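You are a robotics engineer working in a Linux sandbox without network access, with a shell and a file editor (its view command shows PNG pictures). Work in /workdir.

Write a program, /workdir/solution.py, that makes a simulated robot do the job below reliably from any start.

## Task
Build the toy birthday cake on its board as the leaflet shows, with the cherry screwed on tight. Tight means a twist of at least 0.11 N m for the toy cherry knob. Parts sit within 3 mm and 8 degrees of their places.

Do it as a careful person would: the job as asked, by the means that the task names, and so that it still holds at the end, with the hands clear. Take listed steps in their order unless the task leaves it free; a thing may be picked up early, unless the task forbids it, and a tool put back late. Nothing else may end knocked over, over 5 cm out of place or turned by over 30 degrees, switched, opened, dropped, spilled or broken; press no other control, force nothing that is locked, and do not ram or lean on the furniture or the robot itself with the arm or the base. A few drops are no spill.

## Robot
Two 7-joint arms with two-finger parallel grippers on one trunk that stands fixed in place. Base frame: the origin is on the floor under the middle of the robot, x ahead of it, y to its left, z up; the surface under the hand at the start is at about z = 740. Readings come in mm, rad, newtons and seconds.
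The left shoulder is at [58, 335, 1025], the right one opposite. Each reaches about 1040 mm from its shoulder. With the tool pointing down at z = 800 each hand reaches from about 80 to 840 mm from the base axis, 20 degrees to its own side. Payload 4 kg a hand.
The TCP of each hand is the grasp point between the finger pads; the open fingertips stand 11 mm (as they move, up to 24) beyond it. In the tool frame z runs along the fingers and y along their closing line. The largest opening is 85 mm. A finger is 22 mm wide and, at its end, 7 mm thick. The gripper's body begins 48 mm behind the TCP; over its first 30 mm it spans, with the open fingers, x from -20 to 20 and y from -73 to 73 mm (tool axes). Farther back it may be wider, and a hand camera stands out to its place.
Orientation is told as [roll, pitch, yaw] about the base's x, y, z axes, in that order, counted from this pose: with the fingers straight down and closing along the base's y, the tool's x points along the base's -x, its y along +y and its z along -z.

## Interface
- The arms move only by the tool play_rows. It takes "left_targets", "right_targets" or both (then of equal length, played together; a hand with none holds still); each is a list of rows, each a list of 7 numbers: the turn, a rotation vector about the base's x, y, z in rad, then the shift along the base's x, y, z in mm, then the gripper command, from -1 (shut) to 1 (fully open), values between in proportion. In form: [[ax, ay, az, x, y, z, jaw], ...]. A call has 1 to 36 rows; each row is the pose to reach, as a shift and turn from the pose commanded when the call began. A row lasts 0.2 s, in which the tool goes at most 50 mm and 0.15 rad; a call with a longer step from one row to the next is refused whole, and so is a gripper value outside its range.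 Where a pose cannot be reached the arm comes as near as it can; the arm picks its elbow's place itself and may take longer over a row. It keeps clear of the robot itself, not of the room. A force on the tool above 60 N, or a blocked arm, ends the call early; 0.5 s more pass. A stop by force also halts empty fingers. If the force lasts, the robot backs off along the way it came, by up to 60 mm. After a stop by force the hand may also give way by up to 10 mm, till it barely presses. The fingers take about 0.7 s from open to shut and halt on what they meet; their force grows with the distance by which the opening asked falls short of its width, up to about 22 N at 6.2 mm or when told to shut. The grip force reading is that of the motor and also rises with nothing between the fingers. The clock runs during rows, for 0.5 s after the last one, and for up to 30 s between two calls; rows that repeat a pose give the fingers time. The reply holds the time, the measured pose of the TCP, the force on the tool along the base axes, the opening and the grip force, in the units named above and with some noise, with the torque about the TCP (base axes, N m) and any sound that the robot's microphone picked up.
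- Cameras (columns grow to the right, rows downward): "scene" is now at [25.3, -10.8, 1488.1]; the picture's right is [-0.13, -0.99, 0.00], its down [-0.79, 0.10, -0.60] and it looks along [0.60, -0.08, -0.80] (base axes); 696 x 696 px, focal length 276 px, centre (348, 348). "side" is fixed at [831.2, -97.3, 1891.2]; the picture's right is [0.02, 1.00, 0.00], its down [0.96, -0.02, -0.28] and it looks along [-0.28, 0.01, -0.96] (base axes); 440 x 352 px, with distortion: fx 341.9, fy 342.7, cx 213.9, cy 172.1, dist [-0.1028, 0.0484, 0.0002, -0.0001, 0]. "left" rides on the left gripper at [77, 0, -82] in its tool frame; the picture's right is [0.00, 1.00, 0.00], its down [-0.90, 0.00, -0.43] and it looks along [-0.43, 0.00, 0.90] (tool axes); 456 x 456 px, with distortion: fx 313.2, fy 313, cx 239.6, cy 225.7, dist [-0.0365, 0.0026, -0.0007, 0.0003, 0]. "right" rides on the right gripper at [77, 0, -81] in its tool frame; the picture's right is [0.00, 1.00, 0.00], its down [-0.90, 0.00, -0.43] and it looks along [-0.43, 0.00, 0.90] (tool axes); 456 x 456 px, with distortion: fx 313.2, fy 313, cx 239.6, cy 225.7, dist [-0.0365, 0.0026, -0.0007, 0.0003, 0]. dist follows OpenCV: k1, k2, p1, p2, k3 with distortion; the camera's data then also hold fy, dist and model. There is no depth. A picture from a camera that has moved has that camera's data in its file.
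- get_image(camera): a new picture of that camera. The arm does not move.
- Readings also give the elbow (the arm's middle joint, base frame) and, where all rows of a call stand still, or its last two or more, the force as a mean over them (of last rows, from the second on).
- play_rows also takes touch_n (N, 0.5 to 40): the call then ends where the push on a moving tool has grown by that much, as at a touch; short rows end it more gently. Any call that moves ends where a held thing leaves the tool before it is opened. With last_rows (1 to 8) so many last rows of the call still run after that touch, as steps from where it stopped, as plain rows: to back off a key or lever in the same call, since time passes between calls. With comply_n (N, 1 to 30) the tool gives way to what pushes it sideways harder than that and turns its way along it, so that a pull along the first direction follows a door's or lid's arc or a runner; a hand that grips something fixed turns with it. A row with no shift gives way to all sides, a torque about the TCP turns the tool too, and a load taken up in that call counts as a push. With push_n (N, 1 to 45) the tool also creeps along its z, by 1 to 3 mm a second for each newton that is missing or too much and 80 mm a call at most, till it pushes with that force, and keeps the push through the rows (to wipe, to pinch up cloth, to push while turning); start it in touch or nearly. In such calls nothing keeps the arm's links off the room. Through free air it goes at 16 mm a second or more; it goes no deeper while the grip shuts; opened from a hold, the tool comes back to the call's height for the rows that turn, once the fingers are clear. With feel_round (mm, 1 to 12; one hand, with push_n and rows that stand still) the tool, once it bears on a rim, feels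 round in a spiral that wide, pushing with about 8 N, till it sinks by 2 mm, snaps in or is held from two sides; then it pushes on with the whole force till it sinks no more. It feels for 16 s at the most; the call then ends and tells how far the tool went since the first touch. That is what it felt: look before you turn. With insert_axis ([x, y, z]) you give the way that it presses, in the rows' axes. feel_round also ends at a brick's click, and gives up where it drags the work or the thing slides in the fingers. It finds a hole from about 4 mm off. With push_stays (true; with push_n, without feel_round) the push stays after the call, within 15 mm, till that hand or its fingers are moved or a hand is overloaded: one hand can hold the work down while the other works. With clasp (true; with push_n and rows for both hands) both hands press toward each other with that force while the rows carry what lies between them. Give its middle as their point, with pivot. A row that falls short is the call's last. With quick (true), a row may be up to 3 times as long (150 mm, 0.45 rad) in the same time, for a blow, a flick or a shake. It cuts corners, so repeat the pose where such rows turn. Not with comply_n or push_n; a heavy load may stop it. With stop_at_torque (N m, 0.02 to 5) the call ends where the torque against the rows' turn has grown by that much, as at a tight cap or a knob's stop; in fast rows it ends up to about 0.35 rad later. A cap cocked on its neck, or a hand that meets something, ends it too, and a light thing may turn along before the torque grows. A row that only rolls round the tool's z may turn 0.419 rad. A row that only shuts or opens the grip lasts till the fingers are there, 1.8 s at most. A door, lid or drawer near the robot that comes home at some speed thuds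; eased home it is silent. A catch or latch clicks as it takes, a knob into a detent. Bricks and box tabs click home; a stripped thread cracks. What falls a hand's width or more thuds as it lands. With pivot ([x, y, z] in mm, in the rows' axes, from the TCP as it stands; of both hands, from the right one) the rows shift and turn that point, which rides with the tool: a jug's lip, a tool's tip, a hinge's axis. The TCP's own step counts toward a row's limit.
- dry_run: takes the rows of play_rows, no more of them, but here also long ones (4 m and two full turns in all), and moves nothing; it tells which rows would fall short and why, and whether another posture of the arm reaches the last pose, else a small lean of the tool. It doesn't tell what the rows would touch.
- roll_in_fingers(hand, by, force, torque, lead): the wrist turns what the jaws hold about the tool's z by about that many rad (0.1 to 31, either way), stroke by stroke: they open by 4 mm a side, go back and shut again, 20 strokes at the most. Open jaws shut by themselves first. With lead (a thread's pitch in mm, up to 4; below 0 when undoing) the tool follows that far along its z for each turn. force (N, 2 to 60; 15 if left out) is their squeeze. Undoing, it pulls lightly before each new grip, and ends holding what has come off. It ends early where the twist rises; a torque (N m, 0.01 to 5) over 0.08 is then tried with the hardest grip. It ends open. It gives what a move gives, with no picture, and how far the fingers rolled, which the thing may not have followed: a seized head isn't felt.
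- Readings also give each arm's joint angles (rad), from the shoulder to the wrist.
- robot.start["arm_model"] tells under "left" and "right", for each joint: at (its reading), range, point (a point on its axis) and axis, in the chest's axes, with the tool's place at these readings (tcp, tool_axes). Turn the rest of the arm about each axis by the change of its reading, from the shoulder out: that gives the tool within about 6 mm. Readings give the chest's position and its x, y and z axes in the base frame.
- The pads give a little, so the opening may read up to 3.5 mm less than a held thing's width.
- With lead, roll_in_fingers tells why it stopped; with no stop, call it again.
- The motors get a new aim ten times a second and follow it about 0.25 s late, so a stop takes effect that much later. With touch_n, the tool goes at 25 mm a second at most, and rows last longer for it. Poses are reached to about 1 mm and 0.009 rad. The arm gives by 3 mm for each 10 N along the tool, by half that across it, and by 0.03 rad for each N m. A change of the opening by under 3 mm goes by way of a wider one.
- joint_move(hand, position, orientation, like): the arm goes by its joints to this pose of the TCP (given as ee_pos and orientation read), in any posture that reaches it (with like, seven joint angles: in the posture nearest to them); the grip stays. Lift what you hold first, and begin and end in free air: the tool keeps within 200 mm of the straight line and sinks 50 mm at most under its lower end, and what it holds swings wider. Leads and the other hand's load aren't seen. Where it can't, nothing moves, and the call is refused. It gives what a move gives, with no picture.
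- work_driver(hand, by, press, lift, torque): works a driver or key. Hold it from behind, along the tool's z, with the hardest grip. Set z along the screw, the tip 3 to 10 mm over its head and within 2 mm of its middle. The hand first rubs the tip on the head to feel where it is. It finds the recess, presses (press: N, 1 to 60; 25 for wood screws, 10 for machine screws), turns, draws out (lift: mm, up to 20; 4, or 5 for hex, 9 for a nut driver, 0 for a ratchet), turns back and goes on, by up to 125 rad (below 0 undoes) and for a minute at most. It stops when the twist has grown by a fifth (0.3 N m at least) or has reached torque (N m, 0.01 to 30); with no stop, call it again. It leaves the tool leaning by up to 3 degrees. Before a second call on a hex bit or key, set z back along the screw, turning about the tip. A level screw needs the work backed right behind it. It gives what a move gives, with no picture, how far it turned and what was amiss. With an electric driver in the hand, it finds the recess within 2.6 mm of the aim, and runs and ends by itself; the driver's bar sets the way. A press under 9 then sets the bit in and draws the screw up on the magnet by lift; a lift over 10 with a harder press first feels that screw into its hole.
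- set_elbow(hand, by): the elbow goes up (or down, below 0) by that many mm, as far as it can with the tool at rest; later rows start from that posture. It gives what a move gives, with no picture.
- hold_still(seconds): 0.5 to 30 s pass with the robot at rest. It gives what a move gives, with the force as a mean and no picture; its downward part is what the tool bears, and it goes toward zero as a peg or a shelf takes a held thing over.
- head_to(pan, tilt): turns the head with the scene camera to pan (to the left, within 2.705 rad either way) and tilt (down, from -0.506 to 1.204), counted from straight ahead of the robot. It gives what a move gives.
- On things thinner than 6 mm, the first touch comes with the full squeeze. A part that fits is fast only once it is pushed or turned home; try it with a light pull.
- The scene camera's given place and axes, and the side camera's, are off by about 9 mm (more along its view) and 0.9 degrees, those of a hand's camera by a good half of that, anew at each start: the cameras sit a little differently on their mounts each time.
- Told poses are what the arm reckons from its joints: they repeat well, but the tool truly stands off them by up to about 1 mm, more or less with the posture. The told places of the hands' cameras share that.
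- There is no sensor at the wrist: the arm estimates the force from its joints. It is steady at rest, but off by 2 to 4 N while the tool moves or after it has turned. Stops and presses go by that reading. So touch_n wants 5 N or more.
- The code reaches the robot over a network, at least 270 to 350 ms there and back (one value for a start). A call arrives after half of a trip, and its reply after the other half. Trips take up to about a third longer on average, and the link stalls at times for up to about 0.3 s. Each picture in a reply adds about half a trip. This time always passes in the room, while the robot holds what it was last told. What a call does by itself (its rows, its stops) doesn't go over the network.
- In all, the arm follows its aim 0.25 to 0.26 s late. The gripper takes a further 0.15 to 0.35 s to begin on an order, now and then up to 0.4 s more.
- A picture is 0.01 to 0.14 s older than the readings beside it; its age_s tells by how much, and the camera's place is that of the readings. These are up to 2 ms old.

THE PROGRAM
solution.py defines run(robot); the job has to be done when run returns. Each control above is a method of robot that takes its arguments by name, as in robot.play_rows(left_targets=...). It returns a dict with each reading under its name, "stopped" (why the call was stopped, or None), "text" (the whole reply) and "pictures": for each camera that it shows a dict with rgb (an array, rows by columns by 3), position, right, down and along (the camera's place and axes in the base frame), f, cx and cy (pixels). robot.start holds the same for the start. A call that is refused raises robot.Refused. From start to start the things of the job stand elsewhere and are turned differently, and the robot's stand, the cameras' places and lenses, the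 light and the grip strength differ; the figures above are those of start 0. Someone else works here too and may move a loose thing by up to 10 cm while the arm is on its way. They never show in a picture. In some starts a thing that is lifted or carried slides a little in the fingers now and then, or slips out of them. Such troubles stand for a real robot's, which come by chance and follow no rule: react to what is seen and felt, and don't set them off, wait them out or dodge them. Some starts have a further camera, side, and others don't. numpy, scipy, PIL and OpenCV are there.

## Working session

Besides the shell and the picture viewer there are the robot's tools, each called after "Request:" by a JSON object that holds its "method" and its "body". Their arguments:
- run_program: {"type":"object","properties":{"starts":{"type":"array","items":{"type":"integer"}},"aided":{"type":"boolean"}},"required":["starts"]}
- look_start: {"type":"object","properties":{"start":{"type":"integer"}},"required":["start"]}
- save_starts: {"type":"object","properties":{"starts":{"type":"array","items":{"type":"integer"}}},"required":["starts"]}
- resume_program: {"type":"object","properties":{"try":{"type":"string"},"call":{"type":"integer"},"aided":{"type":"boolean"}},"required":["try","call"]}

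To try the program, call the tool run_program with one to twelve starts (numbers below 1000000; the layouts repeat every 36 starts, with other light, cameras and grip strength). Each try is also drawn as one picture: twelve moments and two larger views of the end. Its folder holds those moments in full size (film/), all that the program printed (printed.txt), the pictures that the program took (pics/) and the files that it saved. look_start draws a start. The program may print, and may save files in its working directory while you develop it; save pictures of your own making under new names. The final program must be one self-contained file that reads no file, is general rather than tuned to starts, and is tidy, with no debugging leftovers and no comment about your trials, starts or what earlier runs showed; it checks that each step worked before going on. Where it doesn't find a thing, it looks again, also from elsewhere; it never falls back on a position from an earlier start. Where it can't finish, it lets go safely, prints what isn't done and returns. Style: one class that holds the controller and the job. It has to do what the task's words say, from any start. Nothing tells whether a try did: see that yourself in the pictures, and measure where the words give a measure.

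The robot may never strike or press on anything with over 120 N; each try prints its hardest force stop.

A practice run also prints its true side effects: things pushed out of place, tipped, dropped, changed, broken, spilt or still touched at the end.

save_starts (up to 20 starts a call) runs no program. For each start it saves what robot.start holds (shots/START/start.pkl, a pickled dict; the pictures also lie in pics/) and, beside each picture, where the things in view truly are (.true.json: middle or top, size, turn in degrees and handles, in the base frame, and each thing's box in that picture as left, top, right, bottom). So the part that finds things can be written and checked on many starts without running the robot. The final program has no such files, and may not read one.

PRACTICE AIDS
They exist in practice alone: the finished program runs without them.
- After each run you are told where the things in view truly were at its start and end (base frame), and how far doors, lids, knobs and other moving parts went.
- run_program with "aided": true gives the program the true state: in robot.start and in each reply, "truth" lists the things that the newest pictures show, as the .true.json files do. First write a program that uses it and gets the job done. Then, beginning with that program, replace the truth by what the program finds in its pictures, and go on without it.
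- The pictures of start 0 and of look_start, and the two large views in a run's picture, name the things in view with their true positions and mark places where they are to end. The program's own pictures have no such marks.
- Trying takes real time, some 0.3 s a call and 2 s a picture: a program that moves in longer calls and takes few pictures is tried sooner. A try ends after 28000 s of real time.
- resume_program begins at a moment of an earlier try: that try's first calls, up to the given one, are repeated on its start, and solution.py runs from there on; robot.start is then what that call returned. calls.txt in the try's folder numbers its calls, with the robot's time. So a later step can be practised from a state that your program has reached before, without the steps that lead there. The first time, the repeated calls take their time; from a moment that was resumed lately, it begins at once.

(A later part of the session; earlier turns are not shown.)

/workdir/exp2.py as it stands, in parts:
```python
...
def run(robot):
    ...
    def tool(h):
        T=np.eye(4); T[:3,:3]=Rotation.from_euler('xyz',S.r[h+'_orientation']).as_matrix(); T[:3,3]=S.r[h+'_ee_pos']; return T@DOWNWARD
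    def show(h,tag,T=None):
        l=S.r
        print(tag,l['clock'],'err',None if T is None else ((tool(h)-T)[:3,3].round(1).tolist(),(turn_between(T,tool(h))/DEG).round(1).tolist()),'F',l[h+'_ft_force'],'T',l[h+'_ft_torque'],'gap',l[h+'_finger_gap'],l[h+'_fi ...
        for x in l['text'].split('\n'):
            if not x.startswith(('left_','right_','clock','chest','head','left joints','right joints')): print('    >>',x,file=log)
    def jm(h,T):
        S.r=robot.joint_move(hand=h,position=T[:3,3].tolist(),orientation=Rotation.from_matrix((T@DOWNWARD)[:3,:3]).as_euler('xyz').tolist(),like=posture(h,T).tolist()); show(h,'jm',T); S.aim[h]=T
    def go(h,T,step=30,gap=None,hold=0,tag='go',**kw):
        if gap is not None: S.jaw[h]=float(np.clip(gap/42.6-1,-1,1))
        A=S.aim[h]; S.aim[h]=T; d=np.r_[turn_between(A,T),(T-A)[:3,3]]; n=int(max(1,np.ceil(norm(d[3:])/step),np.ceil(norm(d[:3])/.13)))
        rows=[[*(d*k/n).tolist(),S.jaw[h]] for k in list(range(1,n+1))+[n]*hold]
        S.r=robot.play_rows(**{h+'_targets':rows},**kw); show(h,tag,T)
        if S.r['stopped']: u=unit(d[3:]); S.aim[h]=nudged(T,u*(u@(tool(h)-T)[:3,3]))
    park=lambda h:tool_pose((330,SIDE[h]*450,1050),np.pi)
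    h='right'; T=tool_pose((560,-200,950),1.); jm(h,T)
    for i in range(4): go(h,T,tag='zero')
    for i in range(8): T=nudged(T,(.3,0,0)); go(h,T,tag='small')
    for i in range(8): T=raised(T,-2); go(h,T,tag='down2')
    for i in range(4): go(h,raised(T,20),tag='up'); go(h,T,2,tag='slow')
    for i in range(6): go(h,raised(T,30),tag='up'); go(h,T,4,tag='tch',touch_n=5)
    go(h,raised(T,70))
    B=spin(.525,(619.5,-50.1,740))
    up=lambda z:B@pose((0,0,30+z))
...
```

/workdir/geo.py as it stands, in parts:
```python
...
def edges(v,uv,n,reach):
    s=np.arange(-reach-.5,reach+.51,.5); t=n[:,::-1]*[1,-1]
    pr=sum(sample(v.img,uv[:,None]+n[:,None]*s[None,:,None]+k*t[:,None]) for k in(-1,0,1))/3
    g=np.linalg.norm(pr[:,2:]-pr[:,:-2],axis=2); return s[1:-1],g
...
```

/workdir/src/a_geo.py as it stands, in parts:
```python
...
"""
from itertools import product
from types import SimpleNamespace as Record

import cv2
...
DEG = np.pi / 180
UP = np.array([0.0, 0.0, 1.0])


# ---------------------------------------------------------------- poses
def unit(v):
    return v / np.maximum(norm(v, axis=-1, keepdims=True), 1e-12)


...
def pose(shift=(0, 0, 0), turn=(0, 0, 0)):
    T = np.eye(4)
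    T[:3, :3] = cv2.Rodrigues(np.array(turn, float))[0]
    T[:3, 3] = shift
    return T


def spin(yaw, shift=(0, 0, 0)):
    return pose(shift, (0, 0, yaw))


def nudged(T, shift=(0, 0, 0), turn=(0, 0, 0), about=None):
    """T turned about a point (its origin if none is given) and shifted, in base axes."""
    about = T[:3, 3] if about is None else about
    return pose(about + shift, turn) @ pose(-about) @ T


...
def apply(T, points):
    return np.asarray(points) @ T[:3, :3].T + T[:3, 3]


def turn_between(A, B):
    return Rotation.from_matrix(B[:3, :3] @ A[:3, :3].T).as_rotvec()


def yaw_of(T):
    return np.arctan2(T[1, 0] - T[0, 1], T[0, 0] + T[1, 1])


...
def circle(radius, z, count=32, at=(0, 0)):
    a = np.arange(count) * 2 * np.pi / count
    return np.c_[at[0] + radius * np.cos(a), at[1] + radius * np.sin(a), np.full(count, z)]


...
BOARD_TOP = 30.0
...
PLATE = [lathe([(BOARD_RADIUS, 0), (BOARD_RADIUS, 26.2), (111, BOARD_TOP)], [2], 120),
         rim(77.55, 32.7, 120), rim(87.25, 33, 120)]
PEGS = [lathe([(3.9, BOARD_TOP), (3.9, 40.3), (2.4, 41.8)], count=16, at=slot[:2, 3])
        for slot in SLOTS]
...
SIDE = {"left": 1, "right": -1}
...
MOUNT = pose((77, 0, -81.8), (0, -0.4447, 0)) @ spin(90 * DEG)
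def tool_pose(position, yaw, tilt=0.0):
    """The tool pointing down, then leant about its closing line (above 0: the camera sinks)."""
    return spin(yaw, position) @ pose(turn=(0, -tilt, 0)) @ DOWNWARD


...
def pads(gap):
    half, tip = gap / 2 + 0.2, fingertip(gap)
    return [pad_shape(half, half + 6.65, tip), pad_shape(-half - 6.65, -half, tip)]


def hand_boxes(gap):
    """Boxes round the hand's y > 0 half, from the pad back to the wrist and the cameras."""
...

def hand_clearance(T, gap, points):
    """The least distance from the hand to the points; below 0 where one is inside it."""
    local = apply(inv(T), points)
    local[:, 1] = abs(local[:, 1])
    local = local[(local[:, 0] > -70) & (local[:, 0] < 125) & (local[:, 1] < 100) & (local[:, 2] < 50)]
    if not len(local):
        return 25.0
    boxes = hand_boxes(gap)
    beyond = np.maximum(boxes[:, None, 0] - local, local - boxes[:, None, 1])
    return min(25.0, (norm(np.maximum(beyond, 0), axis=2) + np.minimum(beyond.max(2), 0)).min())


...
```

View /workdir/v/a.png

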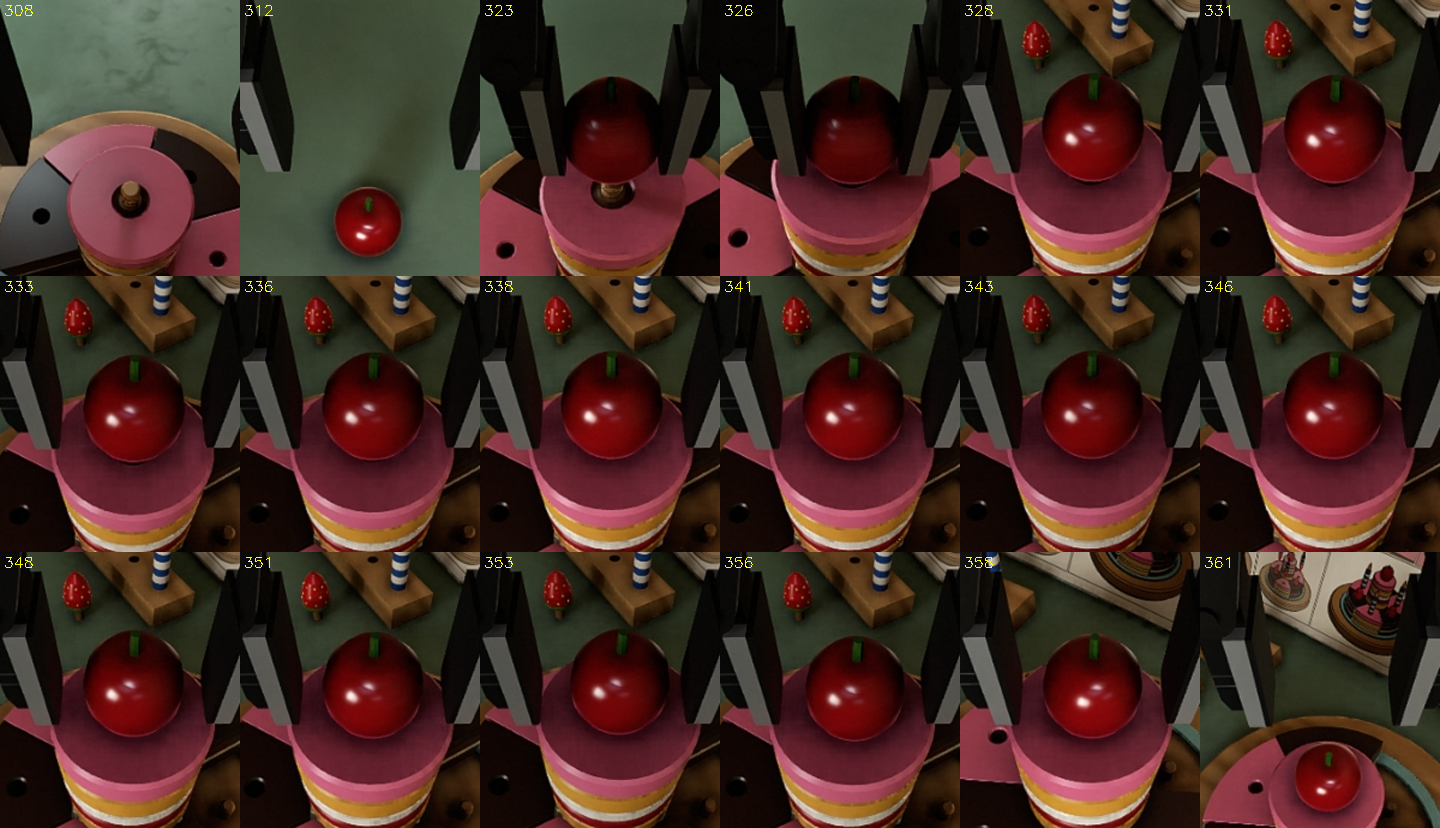

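```bash
cd /workdir && tail -9 runs/007_start0/calls.txt; head -3 runs/007_start0/calls.txt; grep ' 546.7 s' runs/007_start0/calls.txt; python3 - <<'E'
s=open('exp2.py').read()
head=s[:s.index("    h='right'; T=tool_pose")]
open('exphead.py','w').write(head)
s=head+'''    h='right'; T0=tool(h); y=np.arctan2(-T0[0,1],T0[1,1])
    jm(h,tool_pose((619.8,-50.1,T0[2,3]+40),y)); T=tool_pose((619.8,-50.1,T0[2,3]-1),y); go(h,T,10,gap=45)
    def still(tag): S.r=robot.hold_still(seconds=1); show(h,tag)
    still('open'); go(h,T,gap=20); still('shut'); still('shut')
    for i in range(24):
        T=nudged(T,turn=(0,0,-.015)); go(h,T,hold=3,tag='step%d'%i)
    still('end'); go(h,T,gap=45); still('open'); robot.get_image(camera=h)
    for t in (.15,.2,.3,.4,.6,.9):
        S.r=robot.roll_in_fingers(hand=h,by=1.5,lead=1,torque=t); show(h,'roll%.2f'%t,T)
    robot.get_image(camera=h)
'''
open('exp3.py','w').write(s)
E
cat src/a_geo.py exp3.py > solution.py
```

```text
304 786.8 s roll_in_fingers
305 787.2 s get_image
306 807.2 s roll_in_fingers
307 807.5 s get_image
308 809.0 s play_rows
309 810.7 s play_rows
310 811.0 s get_image
311 812.5 s play_rows
312 822.9 s joint_move
1 6.6 s joint_move
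2 13.6 s joint_move
3 18.6 s joint_move
277 546.7 s play_rows
```

Request:
{"method": "resume_program", "body": {"try": "007_start0", "call": 307}}

```text
start 0: the program ran to its end; ended at 978 s after 41 calls; force stops 0; side effects: none; picture: runs/008_start0/film.png
truly, at the start (base frame, mm): chocolate toy slice middle [489.0, 141.0, 758.0], turned 114.0 degrees; pink toy slice middle [411.0, -269.0, 758.0], turned 111.0 degrees; chocolate toy slice middle [664.0, 273.0, 758.0], turned -12.0 degrees; pink toy slice middle [550.0, -247.0, 758.0], turned 143.0 degrees; chocolate toy slice middle [603.0, 122.0, 758.0], turned 75.0 degrees; pink toy slice middle [570.0, 329.0, 758.0], turned -172.0 degrees; six-sided toy cake core middle [659.0, -561.0, 793.0], turned -180.0 degrees; toy sponge disc middle [613.0, -382.0, 747.0], turned -70.0 degrees; toy jam disc middle [570.0, -504.0, 744.0], turned 135.0 degrees; toy cream disc middle [822.0, -287.0, 744.0], turned 179.0 degrees; toy sponge disc middle [719.0, -300.0, 747.0], turned 15.0 degrees; toy icing disc middle [432.0, -365.0, 746.0], turned -148.0 degrees; toy berry middle [682.0, 134.0, 761.0], turned 109.0 degrees; toy candle middle [746.0, 274.0, 783.0], turned -89.0 degrees; toy berry middle [468.0, 275.0, 761.0], turned 0.0 degrees; toy candle middle [747.0, 194.0, 783.0], turned -89.0 degrees
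truly, at the end (base frame, mm): chocolate toy slice middle [665.0, -24.0, 788.0], turned 26.0 degrees; pink toy slice middle [620.0, 1.0, 788.0], turned 86.0 degrees; chocolate toy slice middle [575.0, -24.0, 788.0], turned 146.0 degrees; pink toy slice middle [575.0, -75.0, 788.0], turned -154.0 degrees; chocolate toy slice middle [620.0, -101.0, 788.0], turned -94.0 degrees; pink toy slice middle [570.0, 329.0, 758.0], turned -172.0 degrees; six-sided toy cake core middle [620.0, -50.0, 823.0], turned -158.0 degrees; toy sponge disc middle [620.0, -51.0, 813.0], turned -176.0 degrees; toy jam disc middle [620.0, -50.0, 824.0], turned -79.0 degrees; toy cream disc middle [620.0, -50.0, 833.0], turned 174.0 degrees; toy sponge disc middle [620.0, -50.0, 845.0], turned -169.0 degrees; toy icing disc middle [620.0, -50.0, 858.0], turned -3.0 degrees; toy berry middle [682.0, 134.0, 761.0], turned 109.0 degrees; toy candle middle [746.0, 274.0, 783.0], turned -89.0 degrees; toy berry middle [468.0, 275.0, 761.0], turned 0.0 degrees; toy candle middle [747.0, 194.0, 783.0], turned -89.0 degrees
```

```bash
cd /workdir; cat runs/008*/log.txt | sed 's/err //; s/, /,/g' | cut -c1-170 
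```

```text
jm 811.3 ([0.0,-0.3,0.0],[-0.2,-0.2,0.1]) F [-1.6,0.2,-3.8] T [-0.14,-0.11,-0.06] gap 44.8 0.0 
go 813.1 ([-0.2,0.3,-0.1],[-0.2,-0.2,0.1]) F [-2.2,0.3,-3.2] T [0.02,-0.26,-0.19] gap 44.8 0.1 
open 815.0 None F [-2.3,1.0,-2.5] T [-0.08,-0.24,-0.18] gap 44.8 0.1 
go 816.5 ([-0.2,0.2,0.4],[-0.2,-0.2,0.1]) F [-2.0,1.3,-2.5] T [-0.11,-0.22,-0.17] gap 29.6 19.8 
shut 818.3 None F [-1.8,1.1,-2.3] T [-0.09,-0.18,-0.16] gap 29.6 19.2 
shut 820.1 None F [-2.1,0.9,-2.4] T [-0.05,-0.21,-0.16] gap 29.6 19.4 
step0 821.8 ([-0.2,0.1,0.4],[-0.3,-0.2,-0.1]) F [-1.7,0.6,-1.6] T [-0.12,-0.14,-0.21] gap 29.6 20.0 
step1 823.5 ([0.0,-0.1,0.3],[-0.2,0.1,0.1]) F [-1.2,0.5,-1.2] T [-0.26,-0.15,-0.16] gap 29.6 19.2 
step2 825.1 ([-0.2,-0.3,0.3],[-0.1,-0.1,0.3]) F [-1.5,0.7,-1.5] T [-0.4,-0.02,-0.12] gap 29.6 19.2 
step3 826.8 ([-0.2,-0.2,0.3],[-0.1,-0.1,0.3]) F [-2.5,1.9,-1.0] T [-0.33,-0.11,-0.13] gap 29.6 20.4 
step4 828.4 ([-0.3,-0.1,0.2],[-0.3,-0.2,0.4]) F [-2.6,1.8,-0.6] T [-0.27,-0.13,-0.16] gap 29.6 19.5 
step5 830.1 ([-0.3,-0.1,0.2],[-0.2,-0.2,0.3]) F [-3.2,1.9,-0.3] T [-0.32,-0.25,-0.17] gap 29.6 20.1 
step6 831.7 ([-0.3,-0.1,0.2],[-0.2,-0.2,0.4]) F [-3.9,1.3,-0.8] T [-0.27,-0.32,-0.14] gap 29.6 20.1 
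step7 833.5 ([-0.3,0.0,0.2],[-0.2,-0.2,0.5]) F [-3.4,1.4,-0.9] T [-0.29,-0.28,-0.17] gap 29.6 19.9 
step8 835.2 ([-0.3,-0.1,0.2],[-0.3,-0.0,0.2]) F [-3.3,1.0,-1.7] T [-0.19,-0.22,-0.13] gap 29.6 19.3 
step9 836.8 ([-0.3,-0.1,0.2],[-0.2,-0.1,0.3]) F [-3.1,1.1,-1.4] T [-0.18,-0.25,-0.15] gap 29.6 19.2 
step10 838.5 ([-0.3,0.0,0.2],[-0.3,-0.0,0.3]) F [-2.8,0.8,-1.1] T [-0.15,-0.21,-0.11] gap 29.6 19.3 
step11 840.2 ([-0.3,0.0,0.2],[-0.2,-0.1,0.4]) F [-2.2,0.4,-1.0] T [-0.07,-0.11,-0.14] gap 29.6 19.8 
step12 841.9 ([-0.2,-0.1,0.2],[-0.2,0.0,0.5]) F [-2.8,0.9,-1.5] T [-0.06,-0.21,-0.12] gap 29.6 19.4 
step13 843.6 ([-0.3,0.0,0.2],[-0.2,0.0,0.2]) F [-2.7,1.1,-2.1] T [-0.14,-0.24,-0.08] gap 29.6 19.4 
step14 845.3 ([-0.3,0.0,0.2],[-0.2,0.0,0.3]) F [-2.5,0.2,-2.8] T [0.0,-0.23,-0.03] gap 29.6 19.5 
step15 847.0 ([-0.3,0.0,0.2],[-0.3,0.0,0.3]) F [-2.7,0.6,-2.8] T [-0.02,-0.25,-0.04] gap 29.6 19.8 
step16 848.7 ([-0.3,0.0,0.3],[-0.3,0.0,0.5]) F [-2.1,0.7,-2.5] T [-0.05,-0.19,-0.01] gap 29.6 19.5 
step17 850.4 ([-0.2,0.0,0.3],[-0.2,0.0,0.3]) F [-2.1,-0.1,-2.9] T [0.09,-0.17,0.0] gap 29.6 19.7 
step18 852.0 ([-0.3,0.0,0.3],[-0.3,0.0,0.3]) F [-2.1,0.2,-3.0] T [0.04,-0.18,0.01] gap 29.6 19.4 
step19 853.8 ([-0.2,0.0,0.3],[-0.2,0.0,0.5]) F [-2.4,0.2,-3.1] T [0.02,-0.22,0.05] gap 29.6 19.2 
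step20 855.5 ([-0.3,0.0,0.3],[-0.3,0.0,0.3]) F [-1.8,-0.5,-3.3] T [0.08,-0.22,0.1] gap 29.6 20.0 
step21 857.1 ([-0.2,-0.1,0.3],[0.0,0.0,0.5]) F [-2.3,0.0,-2.6] T [-0.01,-0.23,0.12] gap 29.6 19.6 
step22 858.8 ([-0.2,-0.1,0.4],[0.0,0.0,0.4]) F [-2.3,0.5,-2.5] T [-0.11,-0.25,0.13] gap 29.6 19.4 
step23 860.4 ([-0.2,-0.1,0.4],[0.0,0.0,0.5]) F [-2.4,0.7,-2.5] T [-0.13,-0.27,0.16] gap 29.6 19.5 
end 862.3 None F [-2.6,0.6,-2.5] T [-0.11,-0.28,0.09] gap 29.6 19.3 
go 863.8 ([-0.2,-0.1,0.3],[0.0,0.0,-0.1]) F [-2.3,0.7,-2.3] T [-0.13,-0.29,-0.05] gap 44.8 0.1 
open 865.8 None F [-2.1,0.9,-2.3] T [-0.17,-0.3,-0.05] gap 44.8 0.1 
roll0.15 886.1 ([-0.2,0.0,1.1],[0.3,0.0,55.6]) F [-1.2,-0.1,-3.6] T [-0.03,-0.1,-0.07] gap 45.2 0.0 the twist at the wrist rose to the torque asked for
    >> fingers rolled: 0.035
    >> strokes: 2
    >> stopped: the twist at the wrist rose to the torque asked for
roll0.20 899.1 ([-0.4,-0.1,1.3],[0.2,-0.1,46.1]) F [-1.8,-1.8,-2.1] T [0.25,-0.14,-0.01] gap 45.2 0.1 the twist at the wrist rose to the torque asked for
    >> fingers rolled: 0.035
    >> strokes: 2
    >> stopped: the twist at the wrist rose to the torque asked for
roll0.30 918.8 ([-0.4,0.3,1.5],[0.2,-0.3,28.1]) F [-3.6,0.0,-1.9] T [0.13,-0.39,-0.06] gap 45.6 0.0 the twist at the wrist rose to the torque asked for
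    >> fingers rolled: 0.192
    >> strokes: 2
    >> stopped: the twist at the wrist rose to the torque asked for
roll0.40 940.2 ([-0.2,0.7,1.9],[0.1,-0.5,52.3]) F [-1.6,-0.9,-0.6] T [0.03,-0.21,-0.1] gap 44.0 0.0 the twist at the wrist rose to the torque asked for
    >> fingers rolled: 0.524
    >> strokes: 2
    >> stopped: the twist at the wrist rose to the torque asked for
roll0.60 955.6 ([-2.1,-1.4,2.4],[0.3,-0.9,26.6]) F [-1.6,0.4,-2.4] T [-0.11,-0.18,-0.02] gap 44.4 0.1 
    >> fingers rolled: 1.501
    >> strokes: 2
roll0.90 977.3 ([0.4,-1.6,3.4],[0.3,-0.7,60.5]) F [0.3,-2.1,-2.3] T [0.44,0.19,-0.14] gap 43.6 0.1 
    >> fingers rolled: 1.501
    >> strokes: 2
```

```bash
cd /workdir
cat > src/b_vision.py <<'E'

# ---------------------------------------------------------------- pictures

def view_of(picture, gap=None):
    """A picture with its camera and its edges. gap: the opening of the hand that carries it."""
    told = pose(picture["position"])
    axes = np.array([picture["right"], picture["down"], picture["along"]]).T
    told[:3, :3] = Rotation.from_matrix(axes).as_matrix()
    rgb = np.asarray(picture["rgb"], np.float32)
    view = Record(
        told=told, camera=told, tool=told @ inv(MOUNT), gap=gap, size=np.array(rgb.shape[1::-1]),
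        focal=np.array([picture["f"], picture.get("fy", picture["f"])]),
        centre=np.array([picture["cx"], picture["cy"]]), lens=picture.get("dist", [0] * 5),
        rgb=cv2.GaussianBlur(rgb, (0, 0), 1.0), tone=cv2.GaussianBlur(np.sqrt(rgb + 10), (0, 0), 0.7),
        hand=np.zeros(rgb.shape[:2], bool))
    down, right = np.gradient(view.tone, axis=(0, 1))
    slopes = np.array([norm(np.float32(np.cos(a)) * right + np.float32(np.sin(a)) * down, axis=2)
                       for a in np.arange(8) * np.pi / 8])
    view.faint = 0.08 + 2 * float(np.median(slopes[0]))
    along = np.maximum(slopes - np.roll(slopes, 4, 0), 0) / (slopes + 2 * view.faint)
    view.edges = ndimage.gaussian_filter(along, (0, 1, 1))
    if gap is not None:
        view.hand = grown(silhouette(view, finger_shapes(gap), view.tool), 6)
    return view


def project(view, points):
    local = (np.asarray(points) - view.camera[:3, 3]) @ view.camera[:3, :3]
    x, y = (local[..., k] / np.maximum(local[..., 2], 1) for k in (0, 1))
    k1, k2, p1, p2, k3 = view.lens
    r = np.minimum(x * x + y * y, 3)
    gain = 1 + r * (k1 + r * (k2 + r * k3)) + 2 * (p1 * y + p2 * x) * (r < 3)
    return np.stack([x * gain + p2 * r, y * gain + p1 * r], -1) * view.focal + view.centre


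def at_height(view, pixel, z):
    """Where the ray through a pixel meets a level plane."""
    flat = (np.asarray(pixel) - view.centre) / view.focal
    ray = view.camera[:3, :3] @ np.r_[flat * (1 - view.lens[0] * (flat @ flat)), 1]
    return view.camera[:3, 3] + ray * (z - view.camera[2, 3]) / min(ray[2], -1e-3)


def scale_at(view, point):
    """Pixels to the mm at a point."""
    return view.focal[0] / max((point - view.camera[:3, 3]) @ view.camera[:3, 2], 1)


def in_frame(view, pixels):
    return ((pixels > 2) & (pixels < view.size - 3)).all(-1)


def read(image, pixels):
    at = np.clip(np.round(pixels), 0, np.array(image.shape[1::-1]) - 1).astype(int)
    return image[at[..., 1], at[..., 0]]


def in_sight(view, pixels):
    return in_frame(view, pixels) & ~read(view.hand, pixels)


def grown(mask, pixels):
    disc = cv2.getStructuringElement(cv2.MORPH_ELLIPSE, (2 * pixels + 1,) * 2)
    return cv2.dilate(mask.astype(np.uint8), disc) > 0


def silhouette(view, shape, T):
    mask = np.zeros(view.hand.shape, np.uint8)
    for body in shape:
        pixels = np.clip(np.round(project(view, apply(T, body.corners))), -9000, 9000)
        cv2.fillConvexPoly(mask, cv2.convexHull(pixels.astype(np.int32)), 1)
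    return mask > 0


def hidden(body, points, eye):
    """Which points a convex body hides from the eye, all in the body's frame."""
    middle = body.corners.mean(0)
    near = np.flatnonzero(norm(np.cross(unit(points - eye), middle - eye), axis=1)
                          < norm(body.corners - middle, axis=1).max() * body.opaque)
    start = points[near] @ body.normals.T - body.offsets + 0.15
    end = eye @ body.normals.T - body.offsets + 0.15
    cut = start / np.where(abs(start - end) < 1e-9, 1e-9, start - end)
    enters = np.where(start > 0, np.where(end >= 0, 2, cut), 0).max(1)
    leaves = np.where((end > 0) & (start <= 0), cut, 1).min(1)
    return np.isin(np.arange(len(points)), near[enters < leaves])


def outline(view, shape, T, others=(), held=False):
    """The edges of a shape that show in a view. others: the (shape, pose) pairs that may hide it."""
    eye = apply(inv(T), view.camera[:3, 3])
    points, steps = [], []
    for body in shape:
        facing = (body.faces * (eye - body.points)).sum(2) > 0
        shown = np.flatnonzero((facing[0] != facing[1]) | (body.crease & facing[0]))
        for other in shape:
            if other is not body and other.opaque:
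                shown = shown[~hidden(other, body.points[shown], eye)]
        points.append(apply(T, body.points[shown]))
        steps.append(body.steps[shown] @ T[:3, :3].T)
    points, steps = np.concatenate(points), np.concatenate(steps)
    pixels = project(view, points)
    run = project(view, points + steps) - pixels
    lengths = norm(run, axis=1)
    shown = in_frame(view, pixels) if held else in_sight(view, pixels)
    for other, place in others:
        back = inv(place)
        for body in other:
            shown[shown] = ~hidden(body, apply(back, points[shown]), apply(back, view.camera[:3, 3]))
    return Record(points=points[shown], pixels=pixels[shown], lengths=lengths[shown],
                  normals=unit(run[shown])[:, ::-1] * (1, -1),
                  share=lengths[shown].sum() / max(lengths.sum(), 1e-9))


def slide(view, line, reach):
    """The shift of at most so many pixels that lays an outline best on edges, and how well."""
    if not len(line.points):
        return 0.0, np.zeros(2)
    shifts = np.arange(-reach, reach + 1, 1 + reach // 12)
    ways = np.round(np.arctan2(line.normals[:, 1], line.normals[:, 0]) * 8 / np.pi).astype(int) % 8
    u, v = (np.clip(np.round(line.pixels[:, k, None]).astype(int) + shifts, 0, view.size[k] - 1)
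            for k in (0, 1))
    fits = np.tensordot(line.lengths, view.edges[ways[:, None, None], v[:, :, None], u[:, None]], 1)
    row, column = np.unravel_index(fits.argmax(), fits.shape)
    return fits.max() / line.lengths.sum(), np.array([shifts[column], shifts[row]])


def slid(view, shape, T, reach, others=()):
    """(how well, pose): a pose shifted level, by up to reach mm, to where it suits the edges best."""
    line = outline(view, shape, T, others)
    middle = line.points.mean(0) if len(line.points) else T[:3, 3]
    fit, shift = slide(view, line, int(min(reach * scale_at(view, middle), 70)))
    return fit, nudged(T, at_height(view, project(view, middle) + shift, middle[2]) - middle)


def match(view, line, reach):
    """Adds to an outline how far the nearest edge lies from each point and how plain it is."""
    across = np.arange(-reach - 0.5, reach + 0.6, 0.5)
    spots = (line.pixels[:, None] + line.normals[:, None] * across[:, None]).astype(np.float32)
    beside = (line.normals[:, None, ::-1] * (1, -1)).astype(np.float32)
    tones = sum(cv2.remap(view.tone, spots + k * beside, None, cv2.INTER_CUBIC,
                          borderMode=cv2.BORDER_REPLICATE) for k in (-1, 0, 1)) / 3
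    slope = norm(tones[:, 2:] - tones[:, :-2], axis=2)
    before, here, after, across = slope[:, :-2], slope[:, 1:-1], slope[:, 2:], across[2:-2]
    peaks = np.where((here >= before) & (here > after), here, 0)
    best = np.arange(len(spots)), (np.sqrt(peaks) * np.exp(-2 * (across / reach) ** 2)).argmax(1)
    bend = np.minimum(before[best] - 2 * here[best] + after[best], -1e-6)
    line.misses = across[best[1]] + np.clip((before[best] - after[best]) / bend / 4, -0.25, 0.25)
    line.plain = peaks[best] ** 2 / (peaks[best] ** 2 + view.faint ** 2)
    line.weights = line.plain * np.minimum(line.lengths / 3, 1) / (1 + (4 * line.misses / reach) ** 2)
    moved = project(view, line.points[:, None] + 0.01 * np.eye(3)) - line.pixels[:, None]
    line.pull = (moved * line.normals[:, None]).sum(2) / 0.01
    return line


def levers(line, frame):
    """How each matched point answers to the six small moves along and about a frame's axes."""
    arms = line.points - frame[:3, 3]
    return np.c_[line.pull @ frame[:3, :3], np.cross(arms, line.pull) @ frame[:3, :3]]


def doubts(x, y, z, roll, pitch, yaw):
    """How far, in mm and degrees, a fit may be expected to move a pose."""
    return np.array([x, y, z, roll * DEG, pitch * DEG, yaw * DEG]) + 1e-5


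def fit(view, shape, T, doubt, others=(), reaches=(5, 4, 3, 2, 2), grip=None):
    """Moves a pose onto the picture's edges. The doubt counts in base axes, or in a grip's frame.

    Gives the pose, the share of its outline that is in sight, and of that the share on edges.
    """
    total = np.zeros(6)
    for reach in reaches:
        line = outline(view, shape, T, others, held=grip is not None)
        if len(line.points) < 10:
            return Record(pose=T, seen=0.0, support=0.0)
        frame = pose(T[:3, 3]) if grip is None else grip
        J = levers(match(view, line, reach), frame)
        step = np.linalg.solve(J.T * line.weights @ J + np.diag(doubt ** -2),
                               J.T @ (line.weights * line.misses) - total / doubt ** 2)
        total += step
        T = frame @ pose(step[:3], step[3:]) @ inv(frame) @ T
    slack = 0.7 + 0.3 * scale_at(view, T[:3, 3])
    met = line.plain * np.exp(-((line.misses - J @ step) / slack) ** 4)
    return Record(pose=T, seen=line.share, support=float(np.average(met, weights=line.lengths)))


def find_plate(view, T, reach, others=()):
    """The board's pose as one view alone tells it, searched for within reach of T."""
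    ray = unit(apply(T, BOARD_TOP * UP) - view.camera[:3, 3])
    _, T = max((slid(view, PLATE, nudged(T, depth * ray), reach, others) for depth in range(-24, 25, 3)),
               key=first)
    return fit(view, PLATE, T, doubts(5, 5, 5, 0.5, 0.5, 0), others, (3, 3, 2, 2))


def calibrate(views, board):
    """How a hand camera truly sits on its mount, and the board's pose, from views of the board."""
    found = [find_plate(view, board, 40).pose[:3, 3] for view in views]
    rows = [np.c_[np.eye(3), -view.told[:3, :3]] for view in views] + [np.eye(6)[3:] * 0.15]
    places = np.linalg.lstsq(np.vstack(rows), np.r_[np.ravel(found), 0, 0, 0], rcond=None)[0]
    board, fix, shape = pose(places[:3]), pose(places[3:]), PLATE
    doubt = np.r_[doubts(5, 5, 5, 0, 0, 2), doubts(5, 5, 5, 0.5, 0.5, 0.5)]
    for reach, pad_reach in ((4, 0), (4, 0), (3, 0), (2, 0), (2, 6), (2, 5), (2, 4), (2, 3), (2, 2), (2, 2)):
        stiffness, push, support = np.diag(doubt ** -2), np.zeros(12), []
        if pad_reach and shape is PLATE:
            yaw = max(np.arange(60) * DEG, key=lambda a: sum(
                slide(view, outline(view, PEGS, board @ spin(a)), 0)[0] for view in views))
            board, shape = board @ spin(yaw), PLATE + PEGS
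        for view in views:
            view.camera = view.told @ fix
            lines = [(match(view, outline(view, shape, board), reach), 1)]
            if pad_reach:
                lines.append((match(view, outline(view, pads(view.gap), view.tool, held=True), pad_reach), 0))
            for line, on_board in lines:
                J = np.c_[on_board * levers(line, board), -levers(line, view.camera)]
                stiffness += J.T * line.weights @ J
                push += J.T @ (line.weights * line.misses)
                support.append(np.mean(line.plain * (abs(line.misses) < 1)))
        step = np.linalg.solve(stiffness, push)
        board, fix = board @ pose(step[:3], step[3:6]), fix @ pose(step[6:9], step[9:])
    return Record(fix=fix, board=board, support=np.mean(support[::2]), all=support)
E
python3 - <<'E'
s=open('/workdir/src/a_geo.py').read()
s=s.replace("from itertools import product\n","from itertools import product\nfrom operator import itemgetter\n").replace("UP = np.array([0.0, 0.0, 1.0])\n","UP = np.array([0.0, 0.0, 1.0])\nfirst = itemgetter(0)\n")
s=s.replace("def hand_clearance(",'''def finger_shapes(gap):
    """The corners of what a hand camera sees of its own hand."""
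    return [Record(corners=np.array(list(product(*box.T))) * (1, side, 1))
            for box in hand_boxes(gap)[:5] for side in (1, -1)]


def hand_clearance(''')
open('/workdir/src/a_geo.py','w').write(s)
E
cat > dev.py <<'E'
import glob,json,sys,time,pickle
for f in sorted(glob.glob('/workdir/src/*.py')): exec(compile(open(f).read(),f,'exec'))
np.set_printoptions(suppress=True,precision=2,linewidth=200)
def load(f):
    d=json.load(open(f[:-4]+'.json')); d['rgb']=cv2.imread(f)[...,::-1].copy(); return d
def pics(run,h): return [f for f in sorted(glob.glob(f'/workdir/runs/{run}/pics/*_{h}.png'),key=lambda f:int(f.split('/')[-1].split('_')[0])) if '/000_' not in f]
BOARDS={13:(686,8),22:(622,-80),5:(614,-56),15:(646,60),34:(622,148),3:(594,60)}
def draw(v,items,sc=2,gamma=.7):
    im=cv2.resize((255*(np.clip(v.tone**2-10,0,255)/255)**gamma).astype('u1')[...,::-1],None,fx=sc,fy=sc,interpolation=cv2.INTER_CUBIC)
    for sh,T,*o in items:
        for p in outline(v,sh,T,held=True).pixels: cv2.circle(im,tuple(int(x) for x in (p+.5)*sc),0 if sc<1.5 else 1,o[0] if o else (0,255,0),-1)
    return im
def sheet(ims,cols,f='/workdir/v/a.png'):
    ims=list(ims)
    while len(ims)%cols: ims.append(ims[0]*0)
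    cv2.imwrite(f,np.vstack([np.hstack(ims[i:i+cols]) for i in range(0,len(ims),cols)]))
E
cat > t.py <<'E'
from dev import *
rng=np.random.default_rng(0); out={}
for s,b in BOARDS.items():
    for h in SIDE:
      for k in range(2):
        t=time.time(); vs=[view_of(load(f),85.2) for f in pics(f'005_start{s}',h)[3:]]; t1=time.time()
        c=calibrate(vs,pose((*(b+k*rng.uniform(-20,20,2)),740))); 
        if k==0 or abs(c.fix-out[s,h].fix).max()>.1: print(s,h,c.board[:3,3],round(yaw_of(c.board)/DEG,2),c.fix[:3,3],turn_between(np.eye(4),c.fix)/DEG,np.array(c.all),round(vs[0].faint,2),round(t1-t,1),round(time.time()-t1,1))
        out.setdefault((s,h),c)
pickle.dump(out,open('v/cal.pkl','wb'))
E
python3 t.py
```

```text
13 left [665.46  -3.07 748.52] 32.31 [ 7.54  5.   -0.63] [ 0.4   1.16 -1.91] [0.76 0.18 0.28 0.23 0.21 0.18] 0.35 0.3 0.9
13 left [671.22   2.77 743.3 ] 28.4 [13.48  0.48  3.32] [ 0.06 -0.96  1.67] [0.79 0.52 0.31 0.58 0.57 0.54] 0.35 0.2 0.9
13 right [669.1    0.01 736.66] 30.56 [ 2.21 10.85  9.5 ] [ 0.9  -0.19  0.4 ] [0.49 0.12 0.41 0.17 0.42 0.15] 0.28 0.2 0.8
13 right [670.14  -1.19 734.64] 30.28 [ 3.54  8.97 12.16] [ 0.68 -0.21 -0.67] [0.48 0.32 0.33 0.37 0.39 0.32] 0.28 0.1 0.8
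22 left [ 617.86 -104.52  737.76] 27.21 [-3.02  0.02  5.5 ] [-0.5   0.96 -2.43] [0.54 0.36 0.27 0.33 0.49 0.38] 0.29 0.2 0.8
22 left [ 618.38 -102.37  737.14] 32.25 [-5.    1.   11.39] [-0.26  1.1  -1.4 ] [0.62 0.24 0.33 0.24 0.62 0.24] 0.29 0.1 0.8
22 right [ 623.59 -102.04  731.41] 32.72 [4.87 3.29 9.69] [-0.12  0.02 -2.01] [0.34 0.19 0.33 0.2  0.37 0.23] 0.25 0.2 0.8
22 right [622.91 -99.82 730.14] 28.85 [ 2.2  -3.4   8.64] [-1.12  0.48 -0.44] [0.43 0.08 0.41 0.1  0.41 0.11] 0.25 0.1 0.8
5 left [620.69 -48.46 743.  ] 29.53 [ 2.06  1.52 -7.37] [ 0.52 -0.3   0.66] [0.72 0.62 0.5  0.6  0.79 0.62] 0.25 0.2 0.8
5 left [623.57 -44.23 742.96] 24.93 [  4.67  -1.01 -10.31] [-0.15 -1.1   2.47] [0.4  0.33 0.28 0.31 0.33 0.29] 0.25 0.1 0.8
5 right [618.48 -49.97 747.35] 30.35 [  4.09   3.22 -10.31] [ 1.33  0.15 -0.05] [0.51 0.16 0.57 0.17 0.47 0.22] 0.24 0.2 0.8
5 right [619.42 -49.61 745.78] 30.55 [ 7.93  2.4  -8.57] [ 1.22 -0.22  0.18] [0.53 0.23 0.52 0.27 0.55 0.29] 0.24 0.1 0.8
15 left [613.62  61.56 778.67] 33.15 [  2.9    7.02 -44.23] [-0.4  -0.22  0.21] [0.27 0.18 0.24 0.2  0.22 0.2 ] 0.25 0.2 0.8
15 left [621.22  51.3  762.  ] 22.61 [ -2.36  -0.11 -26.94] [-0.11 -0.16 -0.17] [0.33 0.24 0.18 0.28 0.33 0.21] 0.25 0.1 0.8
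15 right [618.5   51.18 736.52] 32.24 [ 8.39  2.41 13.06] [ 0.25 -0.63  0.86] [0.42 0.34 0.33 0.36 0.25 0.32] 0.33 0.2 0.8
15 right [616.02  53.22 737.92] 28.43 [10.01  3.15 10.75] [ 0.06 -1.32  1.38] [0.46 0.37 0.26 0.36 0.24 0.31] 0.33 0.2 0.8
34 left [620.32 150.23 740.65] 29.94 [ 6.62 -0.16  5.1 ] [-0.02  0.04  0.01] [0.83 0.74 0.75 0.82 0.79 0.73] 0.32 0.2 0.9
34 left [619.99 151.34 743.22] 29.16 [7.94 1.58 2.32] [ 0.11 -0.32  0.6 ] [0.77 0.6  0.48 0.58 0.81 0.57] 0.32 0.1 0.9
34 right [619.73 149.96 739.99] 30.07 [ 2.18 -1.9  -8.45] [-0.05  0.12  0.5 ] [0.86 0.79 0.82 0.79 0.77 0.78] 0.28 0.2 0.9
34 right [615.47 152.34 746.31] 30.96 [  7.66   1.55 -13.98] [ 0.14 -1.42  2.62] [0.81 0.48 0.25 0.54 0.49 0.46] 0.28 0.2 0.8
3 left [621.73  50.32 733.65] 28.98 [ 9.08 -0.4   1.86] [ 0.18 -0.79 -0.47] [0.45 0.29 0.38 0.35 0.45 0.34] 0.23 0.1 0.9
3 left [618.77  51.38 739.96] 27.94 [ 7.33  0.55 -0.6 ] [ 0.02 -0.76  0.72] [0.72 0.43 0.47 0.47 0.69 0.46] 0.23 0.2 0.8
3 right [622.12  48.23 736.69] 32.77 [-3.04 -1.98 -2.16] [-0.01  0.16 -0.87] [0.53 0.63 0.29 0.63 0.63 0.71] 0.28 0.2 0.8
3 right [625.51  47.1  730.34] 34.01 [-5.22 -1.24  2.94] [ 0.48  0.8  -0.7 ] [0.47 0.41 0.25 0.49 0.57 0.47] 0.28 0.1 0.8
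```

```bash
cd /workdir && cat > t.py <<'E'
from dev import *
ims=[]
for s,h in [(15,'left'),(22,'right'),(13,'right')]:
        vs=[view_of(load(f),85.2) for f in pics(f'005_start{s}',h)[3:]]
        for v in vs:
            r=find_plate(v,pose((*BOARDS[s],740)),40); print(r.pose[:3,3],round(r.support,2)); ims.append(draw(v,[(PLATE,r.pose),(pads(85.2),v.tool)],1))
        ims.append(cv2.cvtColor((v.edges.max(0)*350).clip(0,255).astype('u1'),cv2.COLOR_GRAY2BGR)); ims[-1][v.hand,2]=90
sheet(ims,4)
E
python3 t.py
```

```text
[612.44  53.2  755.63] 0.84
[649.92  77.48 726.93] 0.32
[610.31  39.31 735.78] 0.26
[624.89 -92.74 733.1 ] 0.58
[ 622.36 -118.08  747.28] 0.17
[ 615.37 -100.75  731.19] 0.39
[674.89   4.81 741.16] 0.65
[669.14 -15.21 742.99] 0.26
[657.15   5.36 743.94] 0.19
```

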